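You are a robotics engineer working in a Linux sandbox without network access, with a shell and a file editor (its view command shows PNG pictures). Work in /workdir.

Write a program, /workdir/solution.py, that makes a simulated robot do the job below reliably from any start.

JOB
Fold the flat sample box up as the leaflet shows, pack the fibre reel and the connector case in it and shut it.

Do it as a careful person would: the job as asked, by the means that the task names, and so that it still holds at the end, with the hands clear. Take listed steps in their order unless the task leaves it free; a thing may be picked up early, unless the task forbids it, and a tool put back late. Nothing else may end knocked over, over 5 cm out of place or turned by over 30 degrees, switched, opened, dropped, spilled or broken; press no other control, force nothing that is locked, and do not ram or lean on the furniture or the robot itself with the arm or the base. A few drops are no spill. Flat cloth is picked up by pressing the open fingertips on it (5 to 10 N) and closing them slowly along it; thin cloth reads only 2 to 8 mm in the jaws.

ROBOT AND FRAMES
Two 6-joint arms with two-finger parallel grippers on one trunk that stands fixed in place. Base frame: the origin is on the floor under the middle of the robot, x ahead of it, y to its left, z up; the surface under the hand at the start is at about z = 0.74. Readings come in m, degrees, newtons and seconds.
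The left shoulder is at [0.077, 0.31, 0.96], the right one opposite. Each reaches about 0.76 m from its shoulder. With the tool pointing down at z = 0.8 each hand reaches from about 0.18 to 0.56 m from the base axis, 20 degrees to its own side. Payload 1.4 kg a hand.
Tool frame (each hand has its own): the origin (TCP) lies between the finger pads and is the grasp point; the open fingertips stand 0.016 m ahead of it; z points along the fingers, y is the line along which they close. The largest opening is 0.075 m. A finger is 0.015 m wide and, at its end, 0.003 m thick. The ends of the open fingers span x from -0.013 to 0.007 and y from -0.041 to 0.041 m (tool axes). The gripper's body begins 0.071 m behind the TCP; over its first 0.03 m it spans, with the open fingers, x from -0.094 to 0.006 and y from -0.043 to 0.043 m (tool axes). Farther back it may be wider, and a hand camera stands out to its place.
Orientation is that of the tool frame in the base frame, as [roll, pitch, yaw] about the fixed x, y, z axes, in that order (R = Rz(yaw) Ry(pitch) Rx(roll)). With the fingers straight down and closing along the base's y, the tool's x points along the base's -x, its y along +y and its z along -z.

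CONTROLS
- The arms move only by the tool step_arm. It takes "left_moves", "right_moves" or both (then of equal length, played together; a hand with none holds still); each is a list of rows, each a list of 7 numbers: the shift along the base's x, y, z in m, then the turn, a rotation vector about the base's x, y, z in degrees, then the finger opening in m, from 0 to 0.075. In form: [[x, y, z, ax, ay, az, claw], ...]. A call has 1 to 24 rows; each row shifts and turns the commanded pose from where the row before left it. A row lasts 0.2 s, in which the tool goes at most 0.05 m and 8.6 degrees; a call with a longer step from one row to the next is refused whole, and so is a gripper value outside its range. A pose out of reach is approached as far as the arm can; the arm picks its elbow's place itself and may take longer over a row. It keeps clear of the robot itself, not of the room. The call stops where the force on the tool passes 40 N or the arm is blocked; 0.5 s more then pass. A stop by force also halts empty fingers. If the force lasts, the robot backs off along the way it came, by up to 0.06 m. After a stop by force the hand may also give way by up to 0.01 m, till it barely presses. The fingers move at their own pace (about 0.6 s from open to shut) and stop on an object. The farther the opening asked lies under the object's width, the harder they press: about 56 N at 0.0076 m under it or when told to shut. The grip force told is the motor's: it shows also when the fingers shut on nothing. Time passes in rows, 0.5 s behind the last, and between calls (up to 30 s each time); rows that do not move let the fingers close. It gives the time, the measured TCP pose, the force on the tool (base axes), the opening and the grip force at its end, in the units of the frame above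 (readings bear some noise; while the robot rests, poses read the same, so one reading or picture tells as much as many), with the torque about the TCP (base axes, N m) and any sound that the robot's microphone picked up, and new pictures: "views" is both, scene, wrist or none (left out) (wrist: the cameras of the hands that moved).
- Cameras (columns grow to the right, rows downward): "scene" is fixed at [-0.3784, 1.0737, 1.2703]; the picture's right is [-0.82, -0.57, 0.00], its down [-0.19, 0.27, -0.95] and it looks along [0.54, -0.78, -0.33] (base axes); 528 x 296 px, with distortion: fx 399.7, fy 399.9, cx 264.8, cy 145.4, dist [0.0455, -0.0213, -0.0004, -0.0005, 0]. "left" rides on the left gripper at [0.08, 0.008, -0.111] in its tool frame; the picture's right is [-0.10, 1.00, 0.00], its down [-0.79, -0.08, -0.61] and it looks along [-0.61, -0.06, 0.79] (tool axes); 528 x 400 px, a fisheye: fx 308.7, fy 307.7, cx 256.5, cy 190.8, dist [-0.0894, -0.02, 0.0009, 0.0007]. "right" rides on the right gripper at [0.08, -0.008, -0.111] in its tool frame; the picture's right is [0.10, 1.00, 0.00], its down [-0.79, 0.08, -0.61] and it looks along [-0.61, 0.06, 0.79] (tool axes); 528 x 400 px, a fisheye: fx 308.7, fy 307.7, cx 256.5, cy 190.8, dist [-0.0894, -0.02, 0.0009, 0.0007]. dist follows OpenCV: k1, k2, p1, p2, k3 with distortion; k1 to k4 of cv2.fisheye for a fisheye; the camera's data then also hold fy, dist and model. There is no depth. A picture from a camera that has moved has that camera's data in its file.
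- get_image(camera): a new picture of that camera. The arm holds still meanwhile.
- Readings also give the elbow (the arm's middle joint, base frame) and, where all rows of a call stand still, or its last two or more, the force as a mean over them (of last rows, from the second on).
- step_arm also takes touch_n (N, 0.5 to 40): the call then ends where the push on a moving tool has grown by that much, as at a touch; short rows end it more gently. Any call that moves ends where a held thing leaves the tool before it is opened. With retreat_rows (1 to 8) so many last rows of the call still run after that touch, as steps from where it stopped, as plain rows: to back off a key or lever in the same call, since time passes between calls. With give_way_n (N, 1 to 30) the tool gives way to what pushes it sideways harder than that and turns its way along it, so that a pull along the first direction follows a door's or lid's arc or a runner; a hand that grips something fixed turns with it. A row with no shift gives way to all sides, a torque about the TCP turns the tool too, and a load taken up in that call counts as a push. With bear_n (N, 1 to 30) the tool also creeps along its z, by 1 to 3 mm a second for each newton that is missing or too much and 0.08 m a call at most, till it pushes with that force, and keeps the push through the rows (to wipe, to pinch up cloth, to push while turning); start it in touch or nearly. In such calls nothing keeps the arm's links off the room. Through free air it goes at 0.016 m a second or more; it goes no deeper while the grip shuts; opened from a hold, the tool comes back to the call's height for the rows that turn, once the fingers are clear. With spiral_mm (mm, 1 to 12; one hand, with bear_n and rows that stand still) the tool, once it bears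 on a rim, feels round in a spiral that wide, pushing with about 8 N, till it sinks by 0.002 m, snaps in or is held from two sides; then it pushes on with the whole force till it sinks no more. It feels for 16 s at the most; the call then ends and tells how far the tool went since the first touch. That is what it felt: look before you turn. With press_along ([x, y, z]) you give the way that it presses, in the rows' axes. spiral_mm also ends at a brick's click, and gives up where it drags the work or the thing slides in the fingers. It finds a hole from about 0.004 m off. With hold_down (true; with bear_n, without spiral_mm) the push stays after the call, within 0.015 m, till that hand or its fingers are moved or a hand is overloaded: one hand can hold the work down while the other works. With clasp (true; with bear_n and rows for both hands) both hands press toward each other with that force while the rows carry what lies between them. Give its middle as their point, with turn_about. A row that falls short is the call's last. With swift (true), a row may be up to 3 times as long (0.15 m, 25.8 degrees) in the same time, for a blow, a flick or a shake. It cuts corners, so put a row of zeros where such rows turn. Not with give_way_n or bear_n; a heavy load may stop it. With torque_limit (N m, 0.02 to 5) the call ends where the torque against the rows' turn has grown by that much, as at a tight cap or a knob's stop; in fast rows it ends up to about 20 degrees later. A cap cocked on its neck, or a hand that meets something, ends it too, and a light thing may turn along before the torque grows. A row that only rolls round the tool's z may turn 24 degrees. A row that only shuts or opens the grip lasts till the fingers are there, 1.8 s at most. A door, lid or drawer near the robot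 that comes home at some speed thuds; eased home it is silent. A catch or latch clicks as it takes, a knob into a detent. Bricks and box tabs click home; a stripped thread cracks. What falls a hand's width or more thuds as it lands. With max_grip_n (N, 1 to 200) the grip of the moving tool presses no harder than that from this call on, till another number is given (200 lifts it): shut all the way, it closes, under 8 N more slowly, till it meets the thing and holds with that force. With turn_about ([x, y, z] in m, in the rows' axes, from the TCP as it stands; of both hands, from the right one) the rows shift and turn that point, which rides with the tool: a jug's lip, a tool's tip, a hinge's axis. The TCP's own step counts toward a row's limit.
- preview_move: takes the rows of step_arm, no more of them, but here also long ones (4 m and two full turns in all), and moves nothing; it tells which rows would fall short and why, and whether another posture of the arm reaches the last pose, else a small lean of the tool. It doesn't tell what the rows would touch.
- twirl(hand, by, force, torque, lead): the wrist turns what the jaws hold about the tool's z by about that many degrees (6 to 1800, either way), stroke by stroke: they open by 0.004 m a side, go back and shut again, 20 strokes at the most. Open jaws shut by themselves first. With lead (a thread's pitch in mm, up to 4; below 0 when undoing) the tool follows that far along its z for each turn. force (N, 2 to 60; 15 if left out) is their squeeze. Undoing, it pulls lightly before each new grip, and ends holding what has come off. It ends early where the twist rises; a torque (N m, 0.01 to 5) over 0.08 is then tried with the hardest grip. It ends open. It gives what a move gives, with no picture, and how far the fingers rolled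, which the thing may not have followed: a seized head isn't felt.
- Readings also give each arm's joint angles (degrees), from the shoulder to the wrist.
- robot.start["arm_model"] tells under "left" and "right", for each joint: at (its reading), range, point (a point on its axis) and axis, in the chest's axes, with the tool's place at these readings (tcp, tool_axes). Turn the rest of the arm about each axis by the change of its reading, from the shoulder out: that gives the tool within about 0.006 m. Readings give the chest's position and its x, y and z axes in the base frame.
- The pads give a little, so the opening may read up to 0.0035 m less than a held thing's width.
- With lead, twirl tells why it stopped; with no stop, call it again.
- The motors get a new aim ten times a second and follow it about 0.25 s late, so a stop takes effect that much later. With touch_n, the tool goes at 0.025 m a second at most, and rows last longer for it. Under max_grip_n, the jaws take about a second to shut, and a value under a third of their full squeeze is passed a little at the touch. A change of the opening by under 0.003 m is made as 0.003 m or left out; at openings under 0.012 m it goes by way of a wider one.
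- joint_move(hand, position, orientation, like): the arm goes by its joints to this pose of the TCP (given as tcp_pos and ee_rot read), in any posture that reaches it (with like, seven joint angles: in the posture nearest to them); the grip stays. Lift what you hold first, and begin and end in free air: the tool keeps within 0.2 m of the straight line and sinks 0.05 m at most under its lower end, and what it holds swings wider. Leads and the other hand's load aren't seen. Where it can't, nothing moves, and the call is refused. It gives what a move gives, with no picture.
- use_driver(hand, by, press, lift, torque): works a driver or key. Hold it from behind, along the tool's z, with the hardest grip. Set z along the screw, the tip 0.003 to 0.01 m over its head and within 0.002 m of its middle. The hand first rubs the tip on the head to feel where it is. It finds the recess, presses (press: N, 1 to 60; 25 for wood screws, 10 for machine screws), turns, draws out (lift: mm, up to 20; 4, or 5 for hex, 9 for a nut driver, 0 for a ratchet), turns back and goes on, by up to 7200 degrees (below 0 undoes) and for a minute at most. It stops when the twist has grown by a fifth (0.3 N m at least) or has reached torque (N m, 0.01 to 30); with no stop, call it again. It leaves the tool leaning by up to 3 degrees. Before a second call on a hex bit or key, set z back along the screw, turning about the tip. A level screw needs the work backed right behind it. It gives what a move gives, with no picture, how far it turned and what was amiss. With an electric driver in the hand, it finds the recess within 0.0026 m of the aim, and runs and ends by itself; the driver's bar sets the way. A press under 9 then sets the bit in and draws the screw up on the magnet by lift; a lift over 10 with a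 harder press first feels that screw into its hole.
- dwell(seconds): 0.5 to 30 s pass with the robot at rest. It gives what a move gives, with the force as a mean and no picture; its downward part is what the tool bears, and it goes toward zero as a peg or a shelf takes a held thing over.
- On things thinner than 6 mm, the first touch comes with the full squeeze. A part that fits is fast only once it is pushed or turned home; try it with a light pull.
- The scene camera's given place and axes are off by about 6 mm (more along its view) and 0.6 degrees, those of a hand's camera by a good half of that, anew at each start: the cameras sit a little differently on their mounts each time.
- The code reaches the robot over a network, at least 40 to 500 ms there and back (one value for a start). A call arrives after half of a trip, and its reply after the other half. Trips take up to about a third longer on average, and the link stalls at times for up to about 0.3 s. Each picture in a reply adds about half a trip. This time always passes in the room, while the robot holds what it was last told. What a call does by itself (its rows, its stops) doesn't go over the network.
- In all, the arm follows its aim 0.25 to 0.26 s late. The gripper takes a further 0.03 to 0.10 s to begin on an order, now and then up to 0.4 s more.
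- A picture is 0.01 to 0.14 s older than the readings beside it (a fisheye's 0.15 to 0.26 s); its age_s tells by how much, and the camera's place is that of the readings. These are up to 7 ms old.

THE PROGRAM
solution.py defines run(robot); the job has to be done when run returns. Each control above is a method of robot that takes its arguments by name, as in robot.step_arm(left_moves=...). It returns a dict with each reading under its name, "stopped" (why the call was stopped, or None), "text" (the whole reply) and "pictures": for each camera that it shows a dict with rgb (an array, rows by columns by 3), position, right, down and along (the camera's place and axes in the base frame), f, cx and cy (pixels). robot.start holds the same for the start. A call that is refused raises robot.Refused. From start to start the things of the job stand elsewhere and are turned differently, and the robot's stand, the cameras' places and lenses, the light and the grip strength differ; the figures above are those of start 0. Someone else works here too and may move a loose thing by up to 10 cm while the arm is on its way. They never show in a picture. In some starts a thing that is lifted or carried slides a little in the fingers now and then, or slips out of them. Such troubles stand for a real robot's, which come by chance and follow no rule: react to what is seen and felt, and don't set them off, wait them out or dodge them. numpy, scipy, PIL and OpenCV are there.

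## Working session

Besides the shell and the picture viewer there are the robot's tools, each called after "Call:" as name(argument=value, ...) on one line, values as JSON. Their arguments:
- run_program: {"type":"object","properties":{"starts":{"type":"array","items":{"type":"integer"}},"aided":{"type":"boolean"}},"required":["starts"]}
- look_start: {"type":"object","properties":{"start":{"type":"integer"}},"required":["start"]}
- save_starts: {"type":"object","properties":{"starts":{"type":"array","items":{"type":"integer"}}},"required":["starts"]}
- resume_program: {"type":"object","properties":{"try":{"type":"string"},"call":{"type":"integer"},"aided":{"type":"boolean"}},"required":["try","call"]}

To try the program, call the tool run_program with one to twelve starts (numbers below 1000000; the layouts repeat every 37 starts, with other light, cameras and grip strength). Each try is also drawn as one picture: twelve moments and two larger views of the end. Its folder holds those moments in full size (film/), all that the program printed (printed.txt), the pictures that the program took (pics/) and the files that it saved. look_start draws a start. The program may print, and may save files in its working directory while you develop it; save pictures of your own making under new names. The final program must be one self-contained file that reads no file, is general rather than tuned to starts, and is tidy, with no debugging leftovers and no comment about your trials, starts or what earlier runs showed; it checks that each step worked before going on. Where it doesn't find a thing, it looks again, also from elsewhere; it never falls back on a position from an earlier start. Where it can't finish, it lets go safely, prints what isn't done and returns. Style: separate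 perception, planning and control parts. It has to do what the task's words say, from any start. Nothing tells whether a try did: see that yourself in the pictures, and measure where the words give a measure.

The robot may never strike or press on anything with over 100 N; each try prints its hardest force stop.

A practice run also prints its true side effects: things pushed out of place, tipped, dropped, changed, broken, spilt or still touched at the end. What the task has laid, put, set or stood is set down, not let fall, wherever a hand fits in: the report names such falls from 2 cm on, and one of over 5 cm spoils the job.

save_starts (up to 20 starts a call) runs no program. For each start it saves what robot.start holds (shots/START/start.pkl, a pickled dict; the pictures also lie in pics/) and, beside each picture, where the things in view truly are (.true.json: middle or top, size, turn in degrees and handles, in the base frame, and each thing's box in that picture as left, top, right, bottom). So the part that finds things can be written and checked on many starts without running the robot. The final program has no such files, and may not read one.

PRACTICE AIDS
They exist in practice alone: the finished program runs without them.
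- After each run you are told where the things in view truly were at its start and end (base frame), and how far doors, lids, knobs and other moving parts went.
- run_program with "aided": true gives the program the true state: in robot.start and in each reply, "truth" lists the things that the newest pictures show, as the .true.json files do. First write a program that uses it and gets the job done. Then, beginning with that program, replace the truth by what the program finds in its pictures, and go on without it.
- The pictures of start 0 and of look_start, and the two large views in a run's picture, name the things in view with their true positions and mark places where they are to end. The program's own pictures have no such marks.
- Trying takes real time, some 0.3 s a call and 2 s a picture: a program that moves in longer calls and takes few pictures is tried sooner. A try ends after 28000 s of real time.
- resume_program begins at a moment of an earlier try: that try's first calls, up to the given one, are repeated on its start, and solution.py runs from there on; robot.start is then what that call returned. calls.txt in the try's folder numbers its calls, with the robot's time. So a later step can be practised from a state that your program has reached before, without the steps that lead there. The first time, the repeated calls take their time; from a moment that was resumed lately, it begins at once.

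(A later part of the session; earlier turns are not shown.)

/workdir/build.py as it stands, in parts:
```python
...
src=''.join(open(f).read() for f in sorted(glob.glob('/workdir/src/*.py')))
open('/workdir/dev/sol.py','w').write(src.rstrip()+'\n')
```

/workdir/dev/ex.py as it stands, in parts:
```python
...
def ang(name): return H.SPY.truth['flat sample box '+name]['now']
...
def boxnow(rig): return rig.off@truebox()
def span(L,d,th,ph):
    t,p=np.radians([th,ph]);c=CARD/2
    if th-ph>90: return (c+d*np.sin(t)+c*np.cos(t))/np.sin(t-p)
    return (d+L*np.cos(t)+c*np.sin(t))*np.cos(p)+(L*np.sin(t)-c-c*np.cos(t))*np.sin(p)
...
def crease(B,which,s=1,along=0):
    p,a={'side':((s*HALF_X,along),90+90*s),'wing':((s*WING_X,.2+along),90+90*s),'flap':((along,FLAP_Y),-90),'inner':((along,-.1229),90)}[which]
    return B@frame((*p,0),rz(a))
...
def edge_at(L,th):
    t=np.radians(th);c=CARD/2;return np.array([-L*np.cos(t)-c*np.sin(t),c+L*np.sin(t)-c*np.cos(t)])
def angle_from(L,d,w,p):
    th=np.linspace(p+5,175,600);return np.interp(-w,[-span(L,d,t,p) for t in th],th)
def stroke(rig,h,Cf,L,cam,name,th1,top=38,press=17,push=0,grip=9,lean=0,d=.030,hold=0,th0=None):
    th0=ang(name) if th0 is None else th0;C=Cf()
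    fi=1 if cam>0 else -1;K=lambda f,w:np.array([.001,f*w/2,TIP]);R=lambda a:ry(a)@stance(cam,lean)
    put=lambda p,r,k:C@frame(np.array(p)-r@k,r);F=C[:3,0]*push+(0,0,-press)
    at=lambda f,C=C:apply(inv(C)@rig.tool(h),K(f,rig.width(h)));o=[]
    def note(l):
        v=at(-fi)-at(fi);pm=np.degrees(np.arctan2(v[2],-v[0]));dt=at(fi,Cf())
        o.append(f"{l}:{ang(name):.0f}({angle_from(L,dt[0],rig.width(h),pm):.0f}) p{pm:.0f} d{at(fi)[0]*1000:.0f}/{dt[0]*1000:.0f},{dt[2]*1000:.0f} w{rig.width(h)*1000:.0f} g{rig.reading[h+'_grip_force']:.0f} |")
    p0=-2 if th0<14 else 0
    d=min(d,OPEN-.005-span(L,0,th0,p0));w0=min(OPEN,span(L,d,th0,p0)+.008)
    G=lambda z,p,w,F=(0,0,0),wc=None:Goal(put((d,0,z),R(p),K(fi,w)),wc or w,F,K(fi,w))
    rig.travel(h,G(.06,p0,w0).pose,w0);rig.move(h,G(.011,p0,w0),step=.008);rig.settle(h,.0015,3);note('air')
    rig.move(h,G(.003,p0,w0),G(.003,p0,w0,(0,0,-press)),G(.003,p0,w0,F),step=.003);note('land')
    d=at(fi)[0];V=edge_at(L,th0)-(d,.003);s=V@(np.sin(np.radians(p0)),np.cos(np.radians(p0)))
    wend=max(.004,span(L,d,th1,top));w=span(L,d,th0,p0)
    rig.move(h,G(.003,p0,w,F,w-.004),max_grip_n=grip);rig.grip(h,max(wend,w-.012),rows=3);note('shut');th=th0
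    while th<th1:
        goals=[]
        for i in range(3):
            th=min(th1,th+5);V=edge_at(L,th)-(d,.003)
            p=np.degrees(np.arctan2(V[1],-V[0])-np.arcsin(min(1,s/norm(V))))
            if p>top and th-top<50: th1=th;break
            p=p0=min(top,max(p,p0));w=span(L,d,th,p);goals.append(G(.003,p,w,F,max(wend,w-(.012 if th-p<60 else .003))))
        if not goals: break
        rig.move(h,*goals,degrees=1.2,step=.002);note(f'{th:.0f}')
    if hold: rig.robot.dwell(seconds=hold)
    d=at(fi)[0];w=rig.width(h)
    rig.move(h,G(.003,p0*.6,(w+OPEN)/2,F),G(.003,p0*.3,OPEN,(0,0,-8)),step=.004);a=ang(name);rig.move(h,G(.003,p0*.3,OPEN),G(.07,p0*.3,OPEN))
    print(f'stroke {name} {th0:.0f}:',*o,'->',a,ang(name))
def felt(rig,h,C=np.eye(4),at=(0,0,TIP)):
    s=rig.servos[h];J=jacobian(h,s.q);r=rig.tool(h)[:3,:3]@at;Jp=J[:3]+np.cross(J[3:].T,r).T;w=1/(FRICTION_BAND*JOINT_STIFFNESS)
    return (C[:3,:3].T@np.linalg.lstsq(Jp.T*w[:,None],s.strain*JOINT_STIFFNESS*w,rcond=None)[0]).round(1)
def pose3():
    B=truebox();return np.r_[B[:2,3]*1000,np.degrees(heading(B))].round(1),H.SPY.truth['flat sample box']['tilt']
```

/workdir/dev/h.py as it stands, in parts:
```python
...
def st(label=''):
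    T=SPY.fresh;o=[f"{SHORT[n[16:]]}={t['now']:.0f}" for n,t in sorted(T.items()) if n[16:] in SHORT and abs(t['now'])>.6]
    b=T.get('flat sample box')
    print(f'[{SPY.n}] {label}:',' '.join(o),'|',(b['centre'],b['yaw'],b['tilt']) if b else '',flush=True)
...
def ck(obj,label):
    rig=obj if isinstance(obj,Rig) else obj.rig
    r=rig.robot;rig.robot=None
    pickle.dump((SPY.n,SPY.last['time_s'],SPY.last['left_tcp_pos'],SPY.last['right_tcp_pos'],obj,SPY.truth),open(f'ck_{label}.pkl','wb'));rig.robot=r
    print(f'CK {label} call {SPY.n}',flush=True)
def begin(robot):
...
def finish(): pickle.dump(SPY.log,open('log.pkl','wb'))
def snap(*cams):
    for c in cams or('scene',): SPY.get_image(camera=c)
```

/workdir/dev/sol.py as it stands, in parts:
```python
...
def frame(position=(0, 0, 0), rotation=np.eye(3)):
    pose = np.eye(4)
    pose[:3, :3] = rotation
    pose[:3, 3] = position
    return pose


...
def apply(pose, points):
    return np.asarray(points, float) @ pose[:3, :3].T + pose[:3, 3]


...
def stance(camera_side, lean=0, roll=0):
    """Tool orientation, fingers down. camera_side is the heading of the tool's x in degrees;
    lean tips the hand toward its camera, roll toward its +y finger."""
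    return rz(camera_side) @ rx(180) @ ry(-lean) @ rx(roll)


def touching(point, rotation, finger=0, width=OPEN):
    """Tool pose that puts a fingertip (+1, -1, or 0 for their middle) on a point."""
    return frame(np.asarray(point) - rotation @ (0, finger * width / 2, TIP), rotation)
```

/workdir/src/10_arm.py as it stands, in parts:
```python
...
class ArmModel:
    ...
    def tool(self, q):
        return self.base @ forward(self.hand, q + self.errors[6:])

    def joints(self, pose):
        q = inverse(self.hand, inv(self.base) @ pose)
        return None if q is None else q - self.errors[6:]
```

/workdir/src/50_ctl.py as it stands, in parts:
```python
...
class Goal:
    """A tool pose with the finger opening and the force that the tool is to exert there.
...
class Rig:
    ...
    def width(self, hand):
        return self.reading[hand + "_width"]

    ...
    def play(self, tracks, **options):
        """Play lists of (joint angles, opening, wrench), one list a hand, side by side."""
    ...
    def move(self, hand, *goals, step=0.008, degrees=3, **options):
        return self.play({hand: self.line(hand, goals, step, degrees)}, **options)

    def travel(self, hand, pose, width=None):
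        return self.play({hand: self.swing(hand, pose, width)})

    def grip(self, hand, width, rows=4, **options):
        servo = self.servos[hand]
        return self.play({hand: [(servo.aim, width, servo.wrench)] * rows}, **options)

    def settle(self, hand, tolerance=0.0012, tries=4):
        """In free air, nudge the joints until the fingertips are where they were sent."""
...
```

Call:
resume_program(try="022_start1", call=133, aided=true)

```text
start 1: the program ran to its end; ended at 319 s after 57 calls; force stops 0; side effects: sample box is still touched; picture: runs/027_start1/film.png
truly, at the start (base frame, m): flat sample box middle [0.434, 0.067, 0.741], turned -3.0 degrees; fibre reel middle [0.481, -0.137, 0.753], turned -35.0 degrees; flat sample box inside top [0.435, 0.068, 0.743], turned -3.0 degrees; connector case middle [0.465, -0.249, 0.752], turned 51.0 degrees; flat sample box left side middle [0.326, 0.072, 0.741], turned to 0.0 degrees (shut 90.0, open 0.0); flat sample box left back ear middle [0.332, 0.17, 0.741], turned to 0.0 degrees (shut 90.0, open 0.0); flat sample box back wall middle [0.44, 0.165, 0.741], turned to -0.0 degrees (shut 90.0, open 0.0); flat sample box left front ear middle [0.321, -0.028, 0.741], turned to -0.0 degrees (shut 90.0, open 0.0); flat sample box left lid wing middle [0.347, 0.266, 0.741], turned to 0.0 degrees (shut 90.0, open 0.0); flat sample box front wall middle [0.429, -0.032, 0.741], turned to -0.0 degrees (shut 90.0, open 0.0); flat sample box lid middle [0.445, 0.258, 0.741], turned to 0.0 degrees (shut 90.0, open 0.0); flat sample box wall top middle [0.428, -0.056, 0.741], turned to -0.0 degrees (shut 90.0, open 0.0); flat sample box inner wall middle [0.427, -0.081, 0.741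], turned to 0.0 degrees (shut 90.0, open 0.0); flat sample box right side middle [0.542, 0.061, 0.741], turned to 0.0 degrees (shut 90.0, open 0.0); flat sample box right back ear middle [0.547, 0.158, 0.741], turned to 0.0 degrees (shut 90.0, open 0.0); flat sample box lid flap middle [0.449, 0.346, 0.741], turned to 0.0 degrees (shut 90.0, open 0.0)
truly, at the end (base frame, m): flat sample box middle [0.437, 0.067, 0.741], turned -3.0 degrees; fibre reel middle [0.481, -0.137, 0.753], turned -35.0 degrees; flat sample box inside top [0.437, 0.069, 0.743], turned -3.0 degrees; connector case middle [0.465, -0.249, 0.752], turned 51.0 degrees; flat sample box front wall middle [0.432, -0.031, 0.742], turned to 0.0 degrees (shut 90.0, open 0.0); flat sample box wall top middle [0.431, -0.056, 0.742], turned to -0.0 degrees (shut 90.0, open 0.0); flat sample box inner wall middle [0.43, -0.081, 0.742], turned to -0.0 degrees (shut 90.0, open 0.0); flat sample box left back ear middle [0.334, 0.17, 0.744], turned to 0.0 degrees (shut 90.0, open 0.0); flat sample box left side middle [0.329, 0.072, 0.744], turned to 7.8 degrees (shut 90.0, open 0.0); flat sample box left front ear middle [0.324, -0.028, 0.744], turned to -0.0 degrees (shut 90.0, open 0.0); flat sample box right front ear middle [0.54, -0.039, 0.742], turned to 0.0 degrees (shut 90.0, open 0.0); flat sample box right side middle [0.545, 0.062, 0.742], turned to 0.0 degrees (shut 90.0, open 0.0); flat sample box back wall middle [0.442, 0.165, 0.742], turned to 0.0 degrees (shut 90.0, open 0.0); flat sample box left lid wing middle [0.348, 0.266, 0.743], turned to 7.0 degrees (shut 90.0, open 0.0); flat sample box right back ear middle [0.549, 0.159, 0.742], turned to 0.1 degrees (shut 90.0, open 0.0);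 flat sample box lid middle [0.446, 0.258, 0.742], turned to -0.0 degrees (shut 90.0, open 0.0)
truly, parts that move: flat sample box left side turns from 90 (shut) to 0 (open) degrees: 0 at the start, 0 to 23.8 on the way, 7.8 at the end; flat sample box left back ear turns from 90 (shut) to 0 (open) degrees: 0 at the start, 0 to 0 on the way, 0 at the end; flat sample box back wall turns from 90 (shut) to 0 (open) degrees: -0 at the start, -0 to -0 on the way, 0 at the end; flat sample box left front ear turns from 90 (shut) to 0 (open) degrees: -0 at the start, -0 to -0 on the way, -0 at the end; flat sample box left lid wing turns from 90 (shut) to 0 (open) degrees: 0 at the start, 0 to 7 on the way, 7 at the end; flat sample box front wall turns from 90 (shut) to 0 (open) degrees: -0 at the start, -0 to -0 on the way, 0 at the end; flat sample box lid turns from 90 (shut) to 0 (open) degrees: 0 at the start, 0 to 0 on the way, -0 at the end; flat sample box wall top turns from 90 (shut) to 0 (open) degrees: -0 at the start, -0 to -0 on the way, -0 at the end
resumed 022_start1/ck_prised.pkl
held 6.9 [-46.6  -0.3  41.6] [-1.  -0.3  4.5] [ -0.3   1.2 -17.8] [436.   67.   -2.3] 0
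down 6.9 [-50.2   3.3   2. ] [ 0.8 -0.1 -3.4] [ -0.3   1.3 -17.9] [436.   67.   -2.3] 0
in 6.1 [-41.    0.9   2.4] [ 3.9 -0.1 -2.4] [ -0.3   1.4 -18.1] [436.   67.   -2.4] 0
12 [-42.   5.] 7.7 [-40.2   1.3   4.2] [ 1.6 -0.7  4.2] [ -0.3   1.4 -18.1] [436.   67.   -2.5] 0
18 [-41.   8.] 12.5 [-39.5   1.3   7.8] [ 1.1 -0.7  5.3] [ -0.3   1.4 -18.1] [436.   67.   -2.5] 0
25 [-39.  13.] 15.8 [-38.8   1.5  10.1] [ 0.2 -0.6  7.5] [ -0.3   1.4 -18.1] [437.   67.   -2.5] 0
35 [-35.  18.] 20.4 [-37.9   1.5  13.6] [ 0.1 -0.4  7.6] [ -0.3   1.4 -18.1] [437.   67.   -2.5] 0
45 [-31.  24.] 7.7 [-15.8  -9.7  30.9] [-0.4  0.1  4.1] [ -0.3   1.4 -18.2] [437.   67.   -2.8] 0
55 [-25.  28.] 7.7 [ -7.  -11.5  35.6] [-1.6  0.4  5.2] [ -0.3   1.4 -18.2] [437.   67.   -2.8] 0
65 [-19.  32.] 7.7 [  0.8 -10.6  39.3] [-2.3  0.5  5.6] [ -0.4   1.3 -18.2] [437.   67.   -2.8] 0
75 [-12.  35.] 7.7 [  8.  -11.6  41.5] [-0.7  0.8  1. ] [ -0.4   1.3 -18.2] [437.   67.   -2.7] 0
85 [-5. 36.] 7.7 [ 16.  -10.4  43.6] [-0.5  0.6  0.2] [ -0.4   1.3 -18.2] [437.   67.   -2.7] 0
95 [ 2. 36.] 7.7 [20.4 -7.9 42.5] [-0.8  0.5  0.2] [ -0.4   1.3 -18.2] [437.   67.   -2.7] 0
105 [ 8. 36.] 7.7 [25.7 -7.2 41. ] [-0.5  0.4 -1. ] [ -0.4   1.3 -18.2] [437.   67.   -2.7] 0
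115 [13. 34.] 7.7 [30.1 -5.8 38.4] [-0.   0.1 -2. ] [ -0.4   1.3 -18.2] [437.   67.   -2.7] 0
125 [19. 31.] 7.7 [32.4 -5.2 33.5] [ 0.   0.1 -1.5] [ -0.4   1.3 -18.2] [437.   67.   -2.7] 0
135 [24. 27.] 7.7 [36.7 -5.7 28.9] [-0.1  0.1 -1.2] [ -0.3   1.4 -18.3] [437.   67.   -2.7] 0
145 [28. 23.] 7.7 [34.2 -2.9 21.4] [ 0.1  0.1 -1.7] [ -0.3   1.4 -18.3] [437.   67.   -2.7] 0
155 [31. 18.] 7.7 [34.3 -2.4 14.9] [ 0.4  0.1 -2.3] [ -0.4   1.4 -18.3] [437.   67.   -2.7] 0
145 [28. 23.] 7.7 [34.2 -2.8 19.5] [-2.7 -0.2  5.9] [ -0.4   1.4 -18.3] [437.   67.   -2.7] 0
130 [21. 29.] 7.7 [33.5 -2.8 29.7] [-3.1  0.1  7.8] [ -0.4   1.4 -18.3] [437.   67.   -2.7] 0
115 [13. 34.] 7.8 [28.8 -3.8 37.2] [-2.6  0.1  6.2] [ -0.4   1.3 -18.3] [437.   67.   -2.7] 0
100 [ 5. 36.] 7.8 [23.8 -4.8 41.4] [-2.9 -0.1  7.9] [ -0.4   1.3 -18.3] [437.   67.   -2.7] 0
85 [-5. 36.] 7.8 [16.4 -6.5 45.6] [-1.4 -0.3  5.1] [ -0.4   1.3 -18.3] [437.   67.   -2.7] 0
70 [-15.  34.] 7.8 [ 6.9 -6.3 42.7] [-2.3 -0.5  7.1] [ -0.4   1.3 -18.3] [437.   67.   -2.7] 0
[190] after: wL=7 sL=8 | ([0.437, 0.067, 0.741], -3.0, 0)
CK swept call 190
```

```bash
cd /workdir && cat > solution.py <<'EOF'
import sys; sys.path.insert(0,'/workdir/dev')
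from ex import *
def run(robot):
    spy,rig,label=begin(robot)
    try:
        h='left';n='left side';L=.043;c=crease(boxnow(rig),'side',-1,.05);R=ry(-15)@stance(90)
        K=np.array([0,.003,TIP]);P=lambda x,z:c@frame(np.array((x,0,z))-R@K,R)
        s=lambda l:print(l,f"{ang(n):.1f}",(apply(inv(c)@rig.tool(h),K)*1000).round(1),np.degrees(rig.servos[h].strain).round(1),*pose3())
        rig.travel(h,P(-L-.005,.04),0)
        B=boxnow(rig);T=lambda z:B@touching((0,-.05,z),stance(180,0,-30),0,0)
        rig.travel('right',T(.06),0);rig.move('right',T(.01));rig.move('right',T(.003),Goal(T(.003),force=(0,0,-18)),step=.005);s('held')
        rig.move(h,P(-L-.005,.008),step=.005);rig.settle(h,.0015,3)
        rig.move(h,P(-L-.005,0.001),Goal(P(-L-.005,0.001),force=(0,0,-6)),step=.003);s('down')
        rig.move(h,Goal(P(-L+.003,0.001),force=c[:3,0]*8+(0,0,-3)),step=.002);rig.grip(h,0,2);s('in')
        for th in(12,18,25,32,40,48,56,65,75,85,95,105,115,125,135,145,155,160,145,130,115,100,85,70):
            t=np.radians(th);e=edge_at(L,th);sl=np.interp(th,(7,40,80),(.004,.005,.008))
            r=L-sl;p=e-sl*np.array([np.sin(np.radians(-6)),1]) if th<84 else edge_at(r,th)
            a=np.radians(min(15,90-th));F=c[:3,:3]@(np.cos(a),0,np.sin(a))*np.interp(th,(30,60),(8,3))
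            rig.move(h,Goal(P(p[0]+.003,p[1]),force=F),step=.002);rig.grip(h,0,1);s(f'{th} {(p*1000).round()}')
            if th==160: snap('scene','left','right')
            if th>30 and ang(n)<20: break
        rig.move(h,Goal(P(-L-.01,.07)));st('after');ck(rig,'swept')
    finally: finish()
EOF
```

```text
(no output)
```

Call:
resume_program(try="022_start1", call=133, aided=true)

```text
start 1: the program ran to its end; ended at 302 s after 42 calls; force stops 0; side effects: sample box is still touched; picture: runs/028_start1/film.png
truly, at the start (base frame, m): flat sample box middle [0.434, 0.067, 0.741], turned -3.0 degrees; fibre reel middle [0.481, -0.137, 0.753], turned -35.0 degrees; flat sample box inside top [0.435, 0.068, 0.743], turned -3.0 degrees; connector case middle [0.465, -0.249, 0.752], turned 51.0 degrees; flat sample box left side middle [0.326, 0.072, 0.741], turned to 0.0 degrees (shut 90.0, open 0.0); flat sample box left back ear middle [0.332, 0.17, 0.741], turned to 0.0 degrees (shut 90.0, open 0.0); flat sample box back wall middle [0.44, 0.165, 0.741], turned to -0.0 degrees (shut 90.0, open 0.0); flat sample box left front ear middle [0.321, -0.028, 0.741], turned to -0.0 degrees (shut 90.0, open 0.0); flat sample box left lid wing middle [0.347, 0.266, 0.741], turned to 0.0 degrees (shut 90.0, open 0.0); flat sample box front wall middle [0.429, -0.032, 0.741], turned to -0.0 degrees (shut 90.0, open 0.0); flat sample box lid middle [0.445, 0.258, 0.741], turned to 0.0 degrees (shut 90.0, open 0.0); flat sample box wall top middle [0.428, -0.056, 0.741], turned to -0.0 degrees (shut 90.0, open 0.0); flat sample box inner wall middle [0.427, -0.081, 0.741], turned to 0.0 degrees (shut 90.0, open 0.0); flat sample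 box right side middle [0.542, 0.061, 0.741], turned to 0.0 degrees (shut 90.0, open 0.0); flat sample box right back ear middle [0.547, 0.158, 0.741], turned to 0.0 degrees (shut 90.0, open 0.0); flat sample box lid flap middle [0.449, 0.346, 0.741], turned to 0.0 degrees (shut 90.0, open 0.0)
truly, at the end (base frame, m): flat sample box middle [0.453, 0.066, 0.741], turned -11.0 degrees; fibre reel middle [0.48, -0.14, 0.753], turned -34.0 degrees; flat sample box inside top [0.454, 0.068, 0.743], turned -11.0 degrees; connector case middle [0.465, -0.249, 0.752], turned 51.0 degrees; flat sample box front wall middle [0.434, -0.03, 0.742], turned to 0.0 degrees (shut 90.0, open 0.0); flat sample box wall top middle [0.429, -0.055, 0.742], turned to -0.0 degrees (shut 90.0, open 0.0); flat sample box inner wall middle [0.424, -0.079, 0.742], turned to -0.0 degrees (shut 90.0, open 0.0); flat sample box left side middle [0.349, 0.087, 0.751], turned to 24.8 degrees (shut 90.0, open 0.0); flat sample box left front ear middle [0.33, -0.011, 0.751], turned to -0.0 degrees (shut 90.0, open 0.0); flat sample box right front ear middle [0.539, -0.054, 0.742], turned to 0.0 degrees (shut 90.0, open 0.0); flat sample box left back ear middle [0.369, 0.183, 0.75], turned to 0.0 degrees (shut 90.0, open 0.0); flat sample box right side middle [0.559, 0.045, 0.742], turned to 0.0 degrees (shut 90.0, open 0.0); flat sample box back wall middle [0.473, 0.162, 0.741], turned to 0.0 degrees (shut 90.0, open 0.0); flat sample box right back ear middle [0.578, 0.14, 0.742], turned to 0.1 degrees (shut 90.0, open 0.0); flat sample box left lid wing middle [0.396, 0.276, 0.743], turned to 7.0 degrees (shut 90.0, open 0.0); flat sample box lid middle [0.491, 0.254, 0.741], turned to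 -0.0 degrees (shut 90.0, open 0.0)
truly, parts that move: flat sample box left side turns from 90 (shut) to 0 (open) degrees: 0 at the start, 0 to 47.2 on the way, 24.8 at the end; flat sample box left back ear turns from 90 (shut) to 0 (open) degrees: 0 at the start, 0 to 0 on the way, 0 at the end; flat sample box back wall turns from 90 (shut) to 0 (open) degrees: -0 at the start, -0 to -0 on the way, 0 at the end; flat sample box left front ear turns from 90 (shut) to 0 (open) degrees: -0 at the start, -0 to -0 on the way, -0 at the end; flat sample box left lid wing turns from 90 (shut) to 0 (open) degrees: 0 at the start, 0 to 7 on the way, 7 at the end; flat sample box front wall turns from 90 (shut) to 0 (open) degrees: -0 at the start, -0 to -0 on the way, 0 at the end; flat sample box lid turns from 90 (shut) to 0 (open) degrees: 0 at the start, 0 to 0 on the way, -0 at the end; flat sample box wall top turns from 90 (shut) to 0 (open) degrees: -0 at the start, -0 to -0 on the way, -0 at the end
resumed 022_start1/ck_prised.pkl
held 6.9 [-46.6   0.1  41.2] [ 0.5 -1.4  0.4 -0.2  1.   1. ] [436.   67.   -2.3] 0
down 6.9 [-49.9   2.8   1.9] [ 0.2  2.3  0.8  0.2 -1.2  1. ] [436.   67.   -2.3] 0
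in 6.8 [-39.3   1.5   2.7] [-1.3  0.6 -2.  -7.1  2.9 -2.2] [437.   66.   -2.5] 0
12 [-42.   5.] 8.9 [-36.    3.1   5.3] [-0.9 -3.1 -2.7 -7.   4.2 -2.2] [438.   66.   -3.2] 0
18 [-41.   9.] 14.1 [-34.6   3.8   9.1] [-0.8 -3.1 -3.  -6.6  4.2 -2.1] [439.   66.   -3.4] 0
25 [-39.  14.] 19.7 [-31.2   5.5  13.4] [-0.4 -3.  -3.3 -6.   4.1 -1.8] [441.   66.   -4.3] 0
32 [-37.  18.] 23.7 [-29.8   5.8  15.9] [-0.5 -3.2 -3.6 -5.1  3.7 -1.5] [441.   66.   -4.3] 0
40 [-33.  23.] 30.7 [-27.5   5.9  20.6] [-0.5 -3.  -3.2 -4.2  2.7 -1.5] [441.   66.   -4.6] 0
48 [-29.  27.] 37.6 [-25.1   5.8  24.5] [-0.5 -2.8 -2.8 -3.3  1.8 -1.3] [441.   66.   -4.7] 0
56 [-25.  30.] 40.3 [-24.2   5.4  27.3] [-0.4 -2.5 -2.5 -2.7  1.5 -1.1] [441.   66.   -4.7] 0
65 [-19.  33.] 44.3 [-22.6   5.4  29. ] [-0.6 -0.8 -2.6 -2.5  1.5 -1.3] [441.   66.   -4.7] 0
75 [-12.  35.] 45.9 [-21.6   5.5  29.7] [-0.9  0.2 -2.6 -3.6  2.1 -1.4] [442.   66.   -4.7] 0
85 [-5. 36.] 47.2 [-18.8   6.9  30.8] [-1.   0.4 -2.6 -4.6  2.3 -1.7] [443.   67.   -5.4] 0
95 [ 2. 36.] 47.2 [-16.3   8.6  30.8] [-1.1  0.7 -2.9 -4.9  2.1 -1.9] [444.   67.   -6.3] 0
105 [ 8. 36.] 44.8 [-14.9  10.9  29.3] [-1.   1.  -3.1 -5.5  2.4 -1.8] [446.   67.   -7.3] 0
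115 [13. 34.] 37.5 [-14.4  14.2  25.3] [-1.1  0.7 -2.9 -7.2  2.1 -2. ] [449.   67.   -8.6] 0
125 [19. 31.] 31.1 [-13.5  16.8  21.4] [-1.1  0.9 -3.2 -7.8  1.9 -1.9] [451.  67. -10.] 0
135 [24. 27.] 22.8 [-13.5  18.6  15.7] [-1.   0.9 -3.5 -7.8  2.1 -2. ] [452.   66.  -10.8] 0
145 [28. 23.] 13.6 [-14.1  20.3   9. ] [-1.   0.6 -3.3 -7.9  1.9 -2.3] [453.   66.  -11.4] 0
[175] after: wL=7 sL=25 | ([0.453, 0.066, 0.741], -11.0, 0)
CK swept call 175
```

```bash
cd /workdir
python3 - <<'EOF'
s=open('dev/ex.py').read()
i=s.index('def stroke');j=s.index('def felt')
s=s[:i]+'''def stroke(rig,h,Cf,L,cam,name,th1,top=27,press=20,push=4,need=6,lean=0,dmax=.06,hold=0,th0=None,da=2,v=2):
    th0=ang(name) if th0 is None else th0;C=Cf()
    fi=1 if cam>0 else -1;K=lambda f,w:np.array([.001,f*w/2,TIP]);R=lambda a:ry(a)@stance(cam,lean)
    put=lambda p,r,k:C@frame(np.array(p)-r@k,r);F=C[:3,0]*push+(0,0,-press)
    at=lambda f,C=C:apply(inv(C)@rig.tool(h),K(f,rig.width(h)));o=[]
    def roll(): u=at(-fi)-at(fi);return np.degrees(np.arctan2(u[2],-u[0]))
    def note(l=''): o.append(f"{l}{ang(name):.0f}({angle_from(L,d,rig.width(h),roll()):.0f}) p{roll():.0f} d{at(fi,Cf())[0]*1000:.0f} w{rig.width(h)*1000:.0f} g{rig.reading[h+'_grip_force']:.0f} |")
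    a=float(np.interp(th0,(10,20,50,80),(-2.3,0,2,12)))
    d=min(dmax,OPEN-.006-span(L,0,th0,a))
    G=lambda z,F=(0,0,0):Goal(put((d,0,z),R(a),K(fi,OPEN)),OPEN,F,K(fi,OPEN))
    rig.travel(h,G(.06).pose,OPEN);rig.move(h,G(.011),step=.008);rig.settle(h,.0015,3)
    rig.move(h,G(.003),G(.003,(0,0,-press)),step=.003);d=at(fi)[0];note('land ');wc=OPEN;n=rig.robot.n;a0=a;free=True
    for i in range(70):
        w=rig.width(h);g=rig.reading[h+'_grip_force'];th=angle_from(L,d,w,roll())
        if g>3: free=False
        if not free and th>th1: break
        if g<need or (a>=top and (th-a>45 and g<20)):
            if wc<.007: break
            wc-=.0031
        elif a<top: a+=da
        else: break
        p=at(fi);p[2]=.003
        rig.play({h:[(rig.joints(h,put(p,R(a),K(fi,min(w,wc+.001)))),wc,Goal(put(p,R(a),K(fi,w)),force=F,at=K(fi,w)).wrench)]*2},max_grip_n=40)
        if i%v==0: note()
    note('end ');n=rig.robot.n-n
    if hold: rig.robot.dwell(seconds=hold)
    p=at(fi);p[2]=.003;w=rig.width(h);G=lambda z,a,w,F=(0,0,0):Goal(put(p+(0,0,z),R(a),K(fi,w)),w,F,K(fi,w))
    rig.move(h,G(0,a*.6,(w+OPEN)/2,(0,0,-10)),G(0,a*.3,OPEN,(0,0,-6)),step=.004);a1=ang(name);rig.move(h,G(0,a*.3,OPEN),G(.07,a*.3,OPEN))
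    print(f'stroke {name} {th0:.0f} n={n}:',*o,'->',a1,ang(name),*pose3())
'''+s[j:]
open('dev/ex.py','w').write(s)
EOF
cat > solution.py <<'EOF'
import sys; sys.path.insert(0,'/workdir/dev')
from ex import *
def run(robot):
    spy,rig,label=begin(robot)
    try:
        h='left';C=lambda *a:lambda:crease(boxnow(rig),*a)
        for th in(100,100,100,110,150): stroke(rig,h,C('side',-1),.043,90,'left side',th)
        snap();spy.dwell(seconds=30);st();ck(rig,'bent')
    finally: finish()
EOF
```

```text
(no output)
```

Call:
resume_program(try="022_start1", call=133, aided=true)

```text
start 1: the program crashed; ended at 444 s after 168 calls; force stops 0; side effects: sample box is still touched; sample box left side is still touched; picture: runs/029_start1/film.png
truly, at the start (base frame, m): flat sample box middle [0.434, 0.067, 0.741], turned -3.0 degrees; fibre reel middle [0.481, -0.137, 0.753], turned -35.0 degrees; flat sample box inside top [0.435, 0.068, 0.743], turned -3.0 degrees; connector case middle [0.465, -0.249, 0.752], turned 51.0 degrees; flat sample box left side middle [0.326, 0.072, 0.741], turned to 0.0 degrees (shut 90.0, open 0.0); flat sample box left back ear middle [0.332, 0.17, 0.741], turned to 0.0 degrees (shut 90.0, open 0.0); flat sample box back wall middle [0.44, 0.165, 0.741], turned to -0.0 degrees (shut 90.0, open 0.0); flat sample box left front ear middle [0.321, -0.028, 0.741], turned to -0.0 degrees (shut 90.0, open 0.0); flat sample box left lid wing middle [0.347, 0.266, 0.741], turned to 0.0 degrees (shut 90.0, open 0.0); flat sample box front wall middle [0.429, -0.032, 0.741], turned to -0.0 degrees (shut 90.0, open 0.0); flat sample box lid middle [0.445, 0.258, 0.741], turned to 0.0 degrees (shut 90.0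, open 0.0); flat sample box wall top middle [0.428, -0.056, 0.741], turned to -0.0 degrees (shut 90.0, open 0.0); flat sample box inner wall middle [0.427, -0.081, 0.741], turned to 0.0 degrees (shut 90.0, open 0.0); flat sample box right side middle [0.542, 0.061, 0.741], turned to 0.0 degrees (shut 90.0, open 0.0); flat sample box right back ear middle [0.547, 0.158, 0.741], turned to 0.0 degrees (shut 90.0, open 0.0); flat sample box lid flap middle [0.449, 0.346, 0.741], turned to 0.0 degrees (shut 90.0, open 0.0)
truly, at the end (base frame, m): flat sample box middle [0.507, 0.065, 0.741], turned 2.0 degrees; fibre reel middle [0.481, -0.137, 0.753], turned -35.0 degrees; flat sample box inside top [0.507, 0.067, 0.743], turned 2.0 degrees; connector case middle [0.465, -0.249, 0.752], turned 51.0 degrees; flat sample box left side middle [0.408, 0.062, 0.759], turned to 54.5 degrees (shut 90.0, open 0.0); flat sample box left front ear middle [0.411, -0.038, 0.759], turned to -0.0 degrees (shut 90.0, open 0.0); flat sample box left back ear middle [0.406, 0.16, 0.759], turned to 0.0 degrees (shut 90.0, open 0.0); flat sample box front wall middle [0.51, -0.033, 0.742], turned to 0.2 degrees (shut 90.0, open 0.0); flat sample box back wall middle [0.505, 0.163, 0.742], turned to 0.0 degrees (shut 90.0, open 0.0); flat sample box wall top middle [0.51, -0.058, 0.742], turned to -0.1 degrees (shut 90.0, open 0.0); flat sample box inner wall middle [0.511, -0.083, 0.742], turned to -0.0 degrees (shut 90.0, open 0.0); flat sample box left lid wing middle [0.404, 0.256, 0.743], turned to 7.0 degrees (shut 90.0, open 0.0); flat sample box right side middle [0.615, 0.068, 0.742], turned to 0.1 degrees (shut 90.0, open 0.0); flat sample box lid middle [0.502, 0.256, 0.742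], turned to -0.0 degrees (shut 90.0, open 0.0); flat sample box right front ear middle [0.618, -0.033, 0.742], turned to 0.4 degrees (shut 90.0, open 0.0); flat sample box right back ear middle [0.612, 0.165, 0.742], turned to 0.2 degrees (shut 90.0, open 0.0)
truly, parts that move: flat sample box left side turns from 90 (shut) to 0 (open) degrees: 0 at the start, 0 to 54.5 on the way, 54.5 at the end; flat sample box left back ear turns from 90 (shut) to 0 (open) degrees: 0 at the start, 0 to 0 on the way, 0 at the end; flat sample box back wall turns from 90 (shut) to 0 (open) degrees: -0 at the start, -0 to 0.1 on the way, 0 at the end; flat sample box left front ear turns from 90 (shut) to 0 (open) degrees: -0 at the start, -0 to -0 on the way, -0 at the end; flat sample box left lid wing turns from 90 (shut) to 0 (open) degrees: 0 at the start, 0 to 7 on the way, 7 at the end; flat sample box front wall turns from 90 (shut) to 0 (open) degrees: -0 at the start, -0 to 0.4 on the way, 0.2 at the end; flat sample box lid turns from 90 (shut) to 0 (open) degrees: 0 at the start, -0.1 to 0 on the way, -0 at the end; flat sample box wall top turns from 90 (shut) to 0 (open) degrees: -0 at the start, -0.1 to -0 on the way, -0.1 at the end
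d19 w61 g8 | 27(47) p12 d16 w57 g5 | 20(61) p12 d9 w50 g4 | 22(64) p14 d8 w49 g10 | 26(68) p18 d8 w49 g8 | 31(72) p22 d8 w48 g6 | 12(86) p22 d3 w40 g0 | 12(95) p22 d3 w33 g0 | 12(103) p22 d3 w27 g0 | end 12(103) p22 d3 w27 g0 | -> 11.7 11.7 [447.   68.   -1.4] 0
stroke left side 12 n=28: land 12(4) p-1 d21 w74 g0 | 12(2) p-3 d25 w74 g0 | 12(3) p-2 d20 w65 g0 | 12(17) p-2 d20 w62 g14 | 18(22) p2 d20 w62 g12 | 24(28) p6 d19 w61 g9 | 30(34) p10 d19 w60 g5 | 28(51) p10 d13 w54 g4 | 26(63) p11 d7 w48 g4 | 28(66) p12 d6 w46 g10 | 32(70) p16 d6 w46 g8 | 37(74) p20 d6 w46 g6 | 33(82) p22 d-0 w41 g0 | 34(87) p24 d-1 w40 g8 | 38(89) p28 d-0 w40 g8 | end 39(91) p29 d-1 w38 g22 | -> 17.0 17.0 [458.   68.   -0.6] 0
stroke left side 17 n=27: land 17(5) p0 d23 w74 g0 | 17(4) p-1 d25 w74 g0 | 17(5) p-0 d25 w67 g12 | 23(8) p3 d26 w67 g9 | 29(12) p7 d26 w66 g4 | 33(22) p9 d25 w64 g7 | 36(39) p11 d22 w61 g4 | 33(55) p12 d14 w54 g2 | 31(64) p11 d9 w49 g10 | 36(68) p15 d9 w49 g8 | 40(72) p19 d9 w48 g4 | 36(82) p20 d3 w42 g4 | 35(87) p20 d-1 w39 g22 | 39(91) p23 d-1 w38 g22 | 43(94) p27 d-1 w38 g22 | end 43(94) p27 d-1 w38 g22 | -> 19.5 19.5 [472.   68.    0.3] 0
stroke left side 20 n=28: land 20(6) p1 d22 w73 g0 | 20(5) p-0 d25 w73 g0 | 20(5) p0 d23 w66 g1 | 22(13) p2 d23 w64 g9 | 28(19) p5 d23 w64 g5 | 31(35) p7 d21 w60 g4 | 31(51) p8 d14 w54 g5 | 30(63) p8 d8 w48 g5 | 29(72) p8 d1 w42 g5 | 30(78) p10 d-1 w39 g6 | 34(81) p14 d-1 w39 g6 | 38(84) p18 d-0 w39 g6 | 40(87) p20 d-0 w38 g21 | 45(90) p24 d-0 w38 g20 | 49(93) p28 d0 w38 g19 | end 50(97) p28 d-0 w36 g20 | -> 24.2 24.2 [484.  69.   1.] 0
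Traceback (most recent call last):
  File "solution.py", line 7, in run
    for th in(100,100,100,110,150): stroke(rig,h,C('side',-1),.043,90,'left side',th)
                                    ~~~~~~^^^^^^^^^^^^^^^^^^^^^^^^^^^^^^^^^^^^^^^^^^^
  File "/workdir/dev/ex.py", line 115, in stroke
    rig.play({h:[(rig.joints(h,put(p,R(a),K(fi,min(w,wc+.001)))),wc,Goal(put(p,R(a),K(fi,w)),force=F,at=K(fi,w)).wrench)]*2},max_grip_n=40)
                  ~~~~~~~~~~^^^^^^^^^^^^^^^^^^^^^^^^^^^^^^^^^^^^
  File "/workdir/dev/sol.py", line 611, in joints
    raise Trouble(f"the {hand} hand cannot reach {pose[:3, 3].round(3)}")
sol.Trouble: the left hand cannot reach [0.404 0.062 0.765]
```

```bash
cd /workdir; ls; ls dev src; wc -l src/*.py dev/*.py; ls -d */ | head -50
```

```text
build.py
dev
pics
runs
shots
solution.py
src
start0
summ.py
dev:
__pycache__
an1.py
an2.py
avg.npy
cal.pkl
common.py
dims.py
ex.py
fing.py
fit0.py
geo.py
guard_samples.pkl
h.py
kin.py
lg.py
lib0.py
sol.py
t1.py
t2.py
v.py

src:
00_head.py
10_arm.py
20_box.py
30_see.py
40_cal.py
50_ctl.py
60_plan.py
    93 src/00_head.py
    92 src/10_arm.py
    54 src/20_box.py
   236 src/30_see.py
    43 src/40_cal.py
   184 src/50_ctl.py
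    15 src/60_plan.py
    24 dev/an1.py
    18 dev/an2.py
    55 dev/common.py
    30 dev/dims.py
   126 dev/ex.py
    42 dev/fing.py
    65 dev/fit0.py
    74 dev/geo.py
    52 dev/h.py
    56 dev/kin.py
     4 dev/lg.py
    33 dev/lib0.py
   715 dev/sol.py
     9 dev/t1.py
    15 dev/t2.py
    18 dev/v.py
  2053 total
dev/
pics/
runs/
shots/
src/
start0/
```

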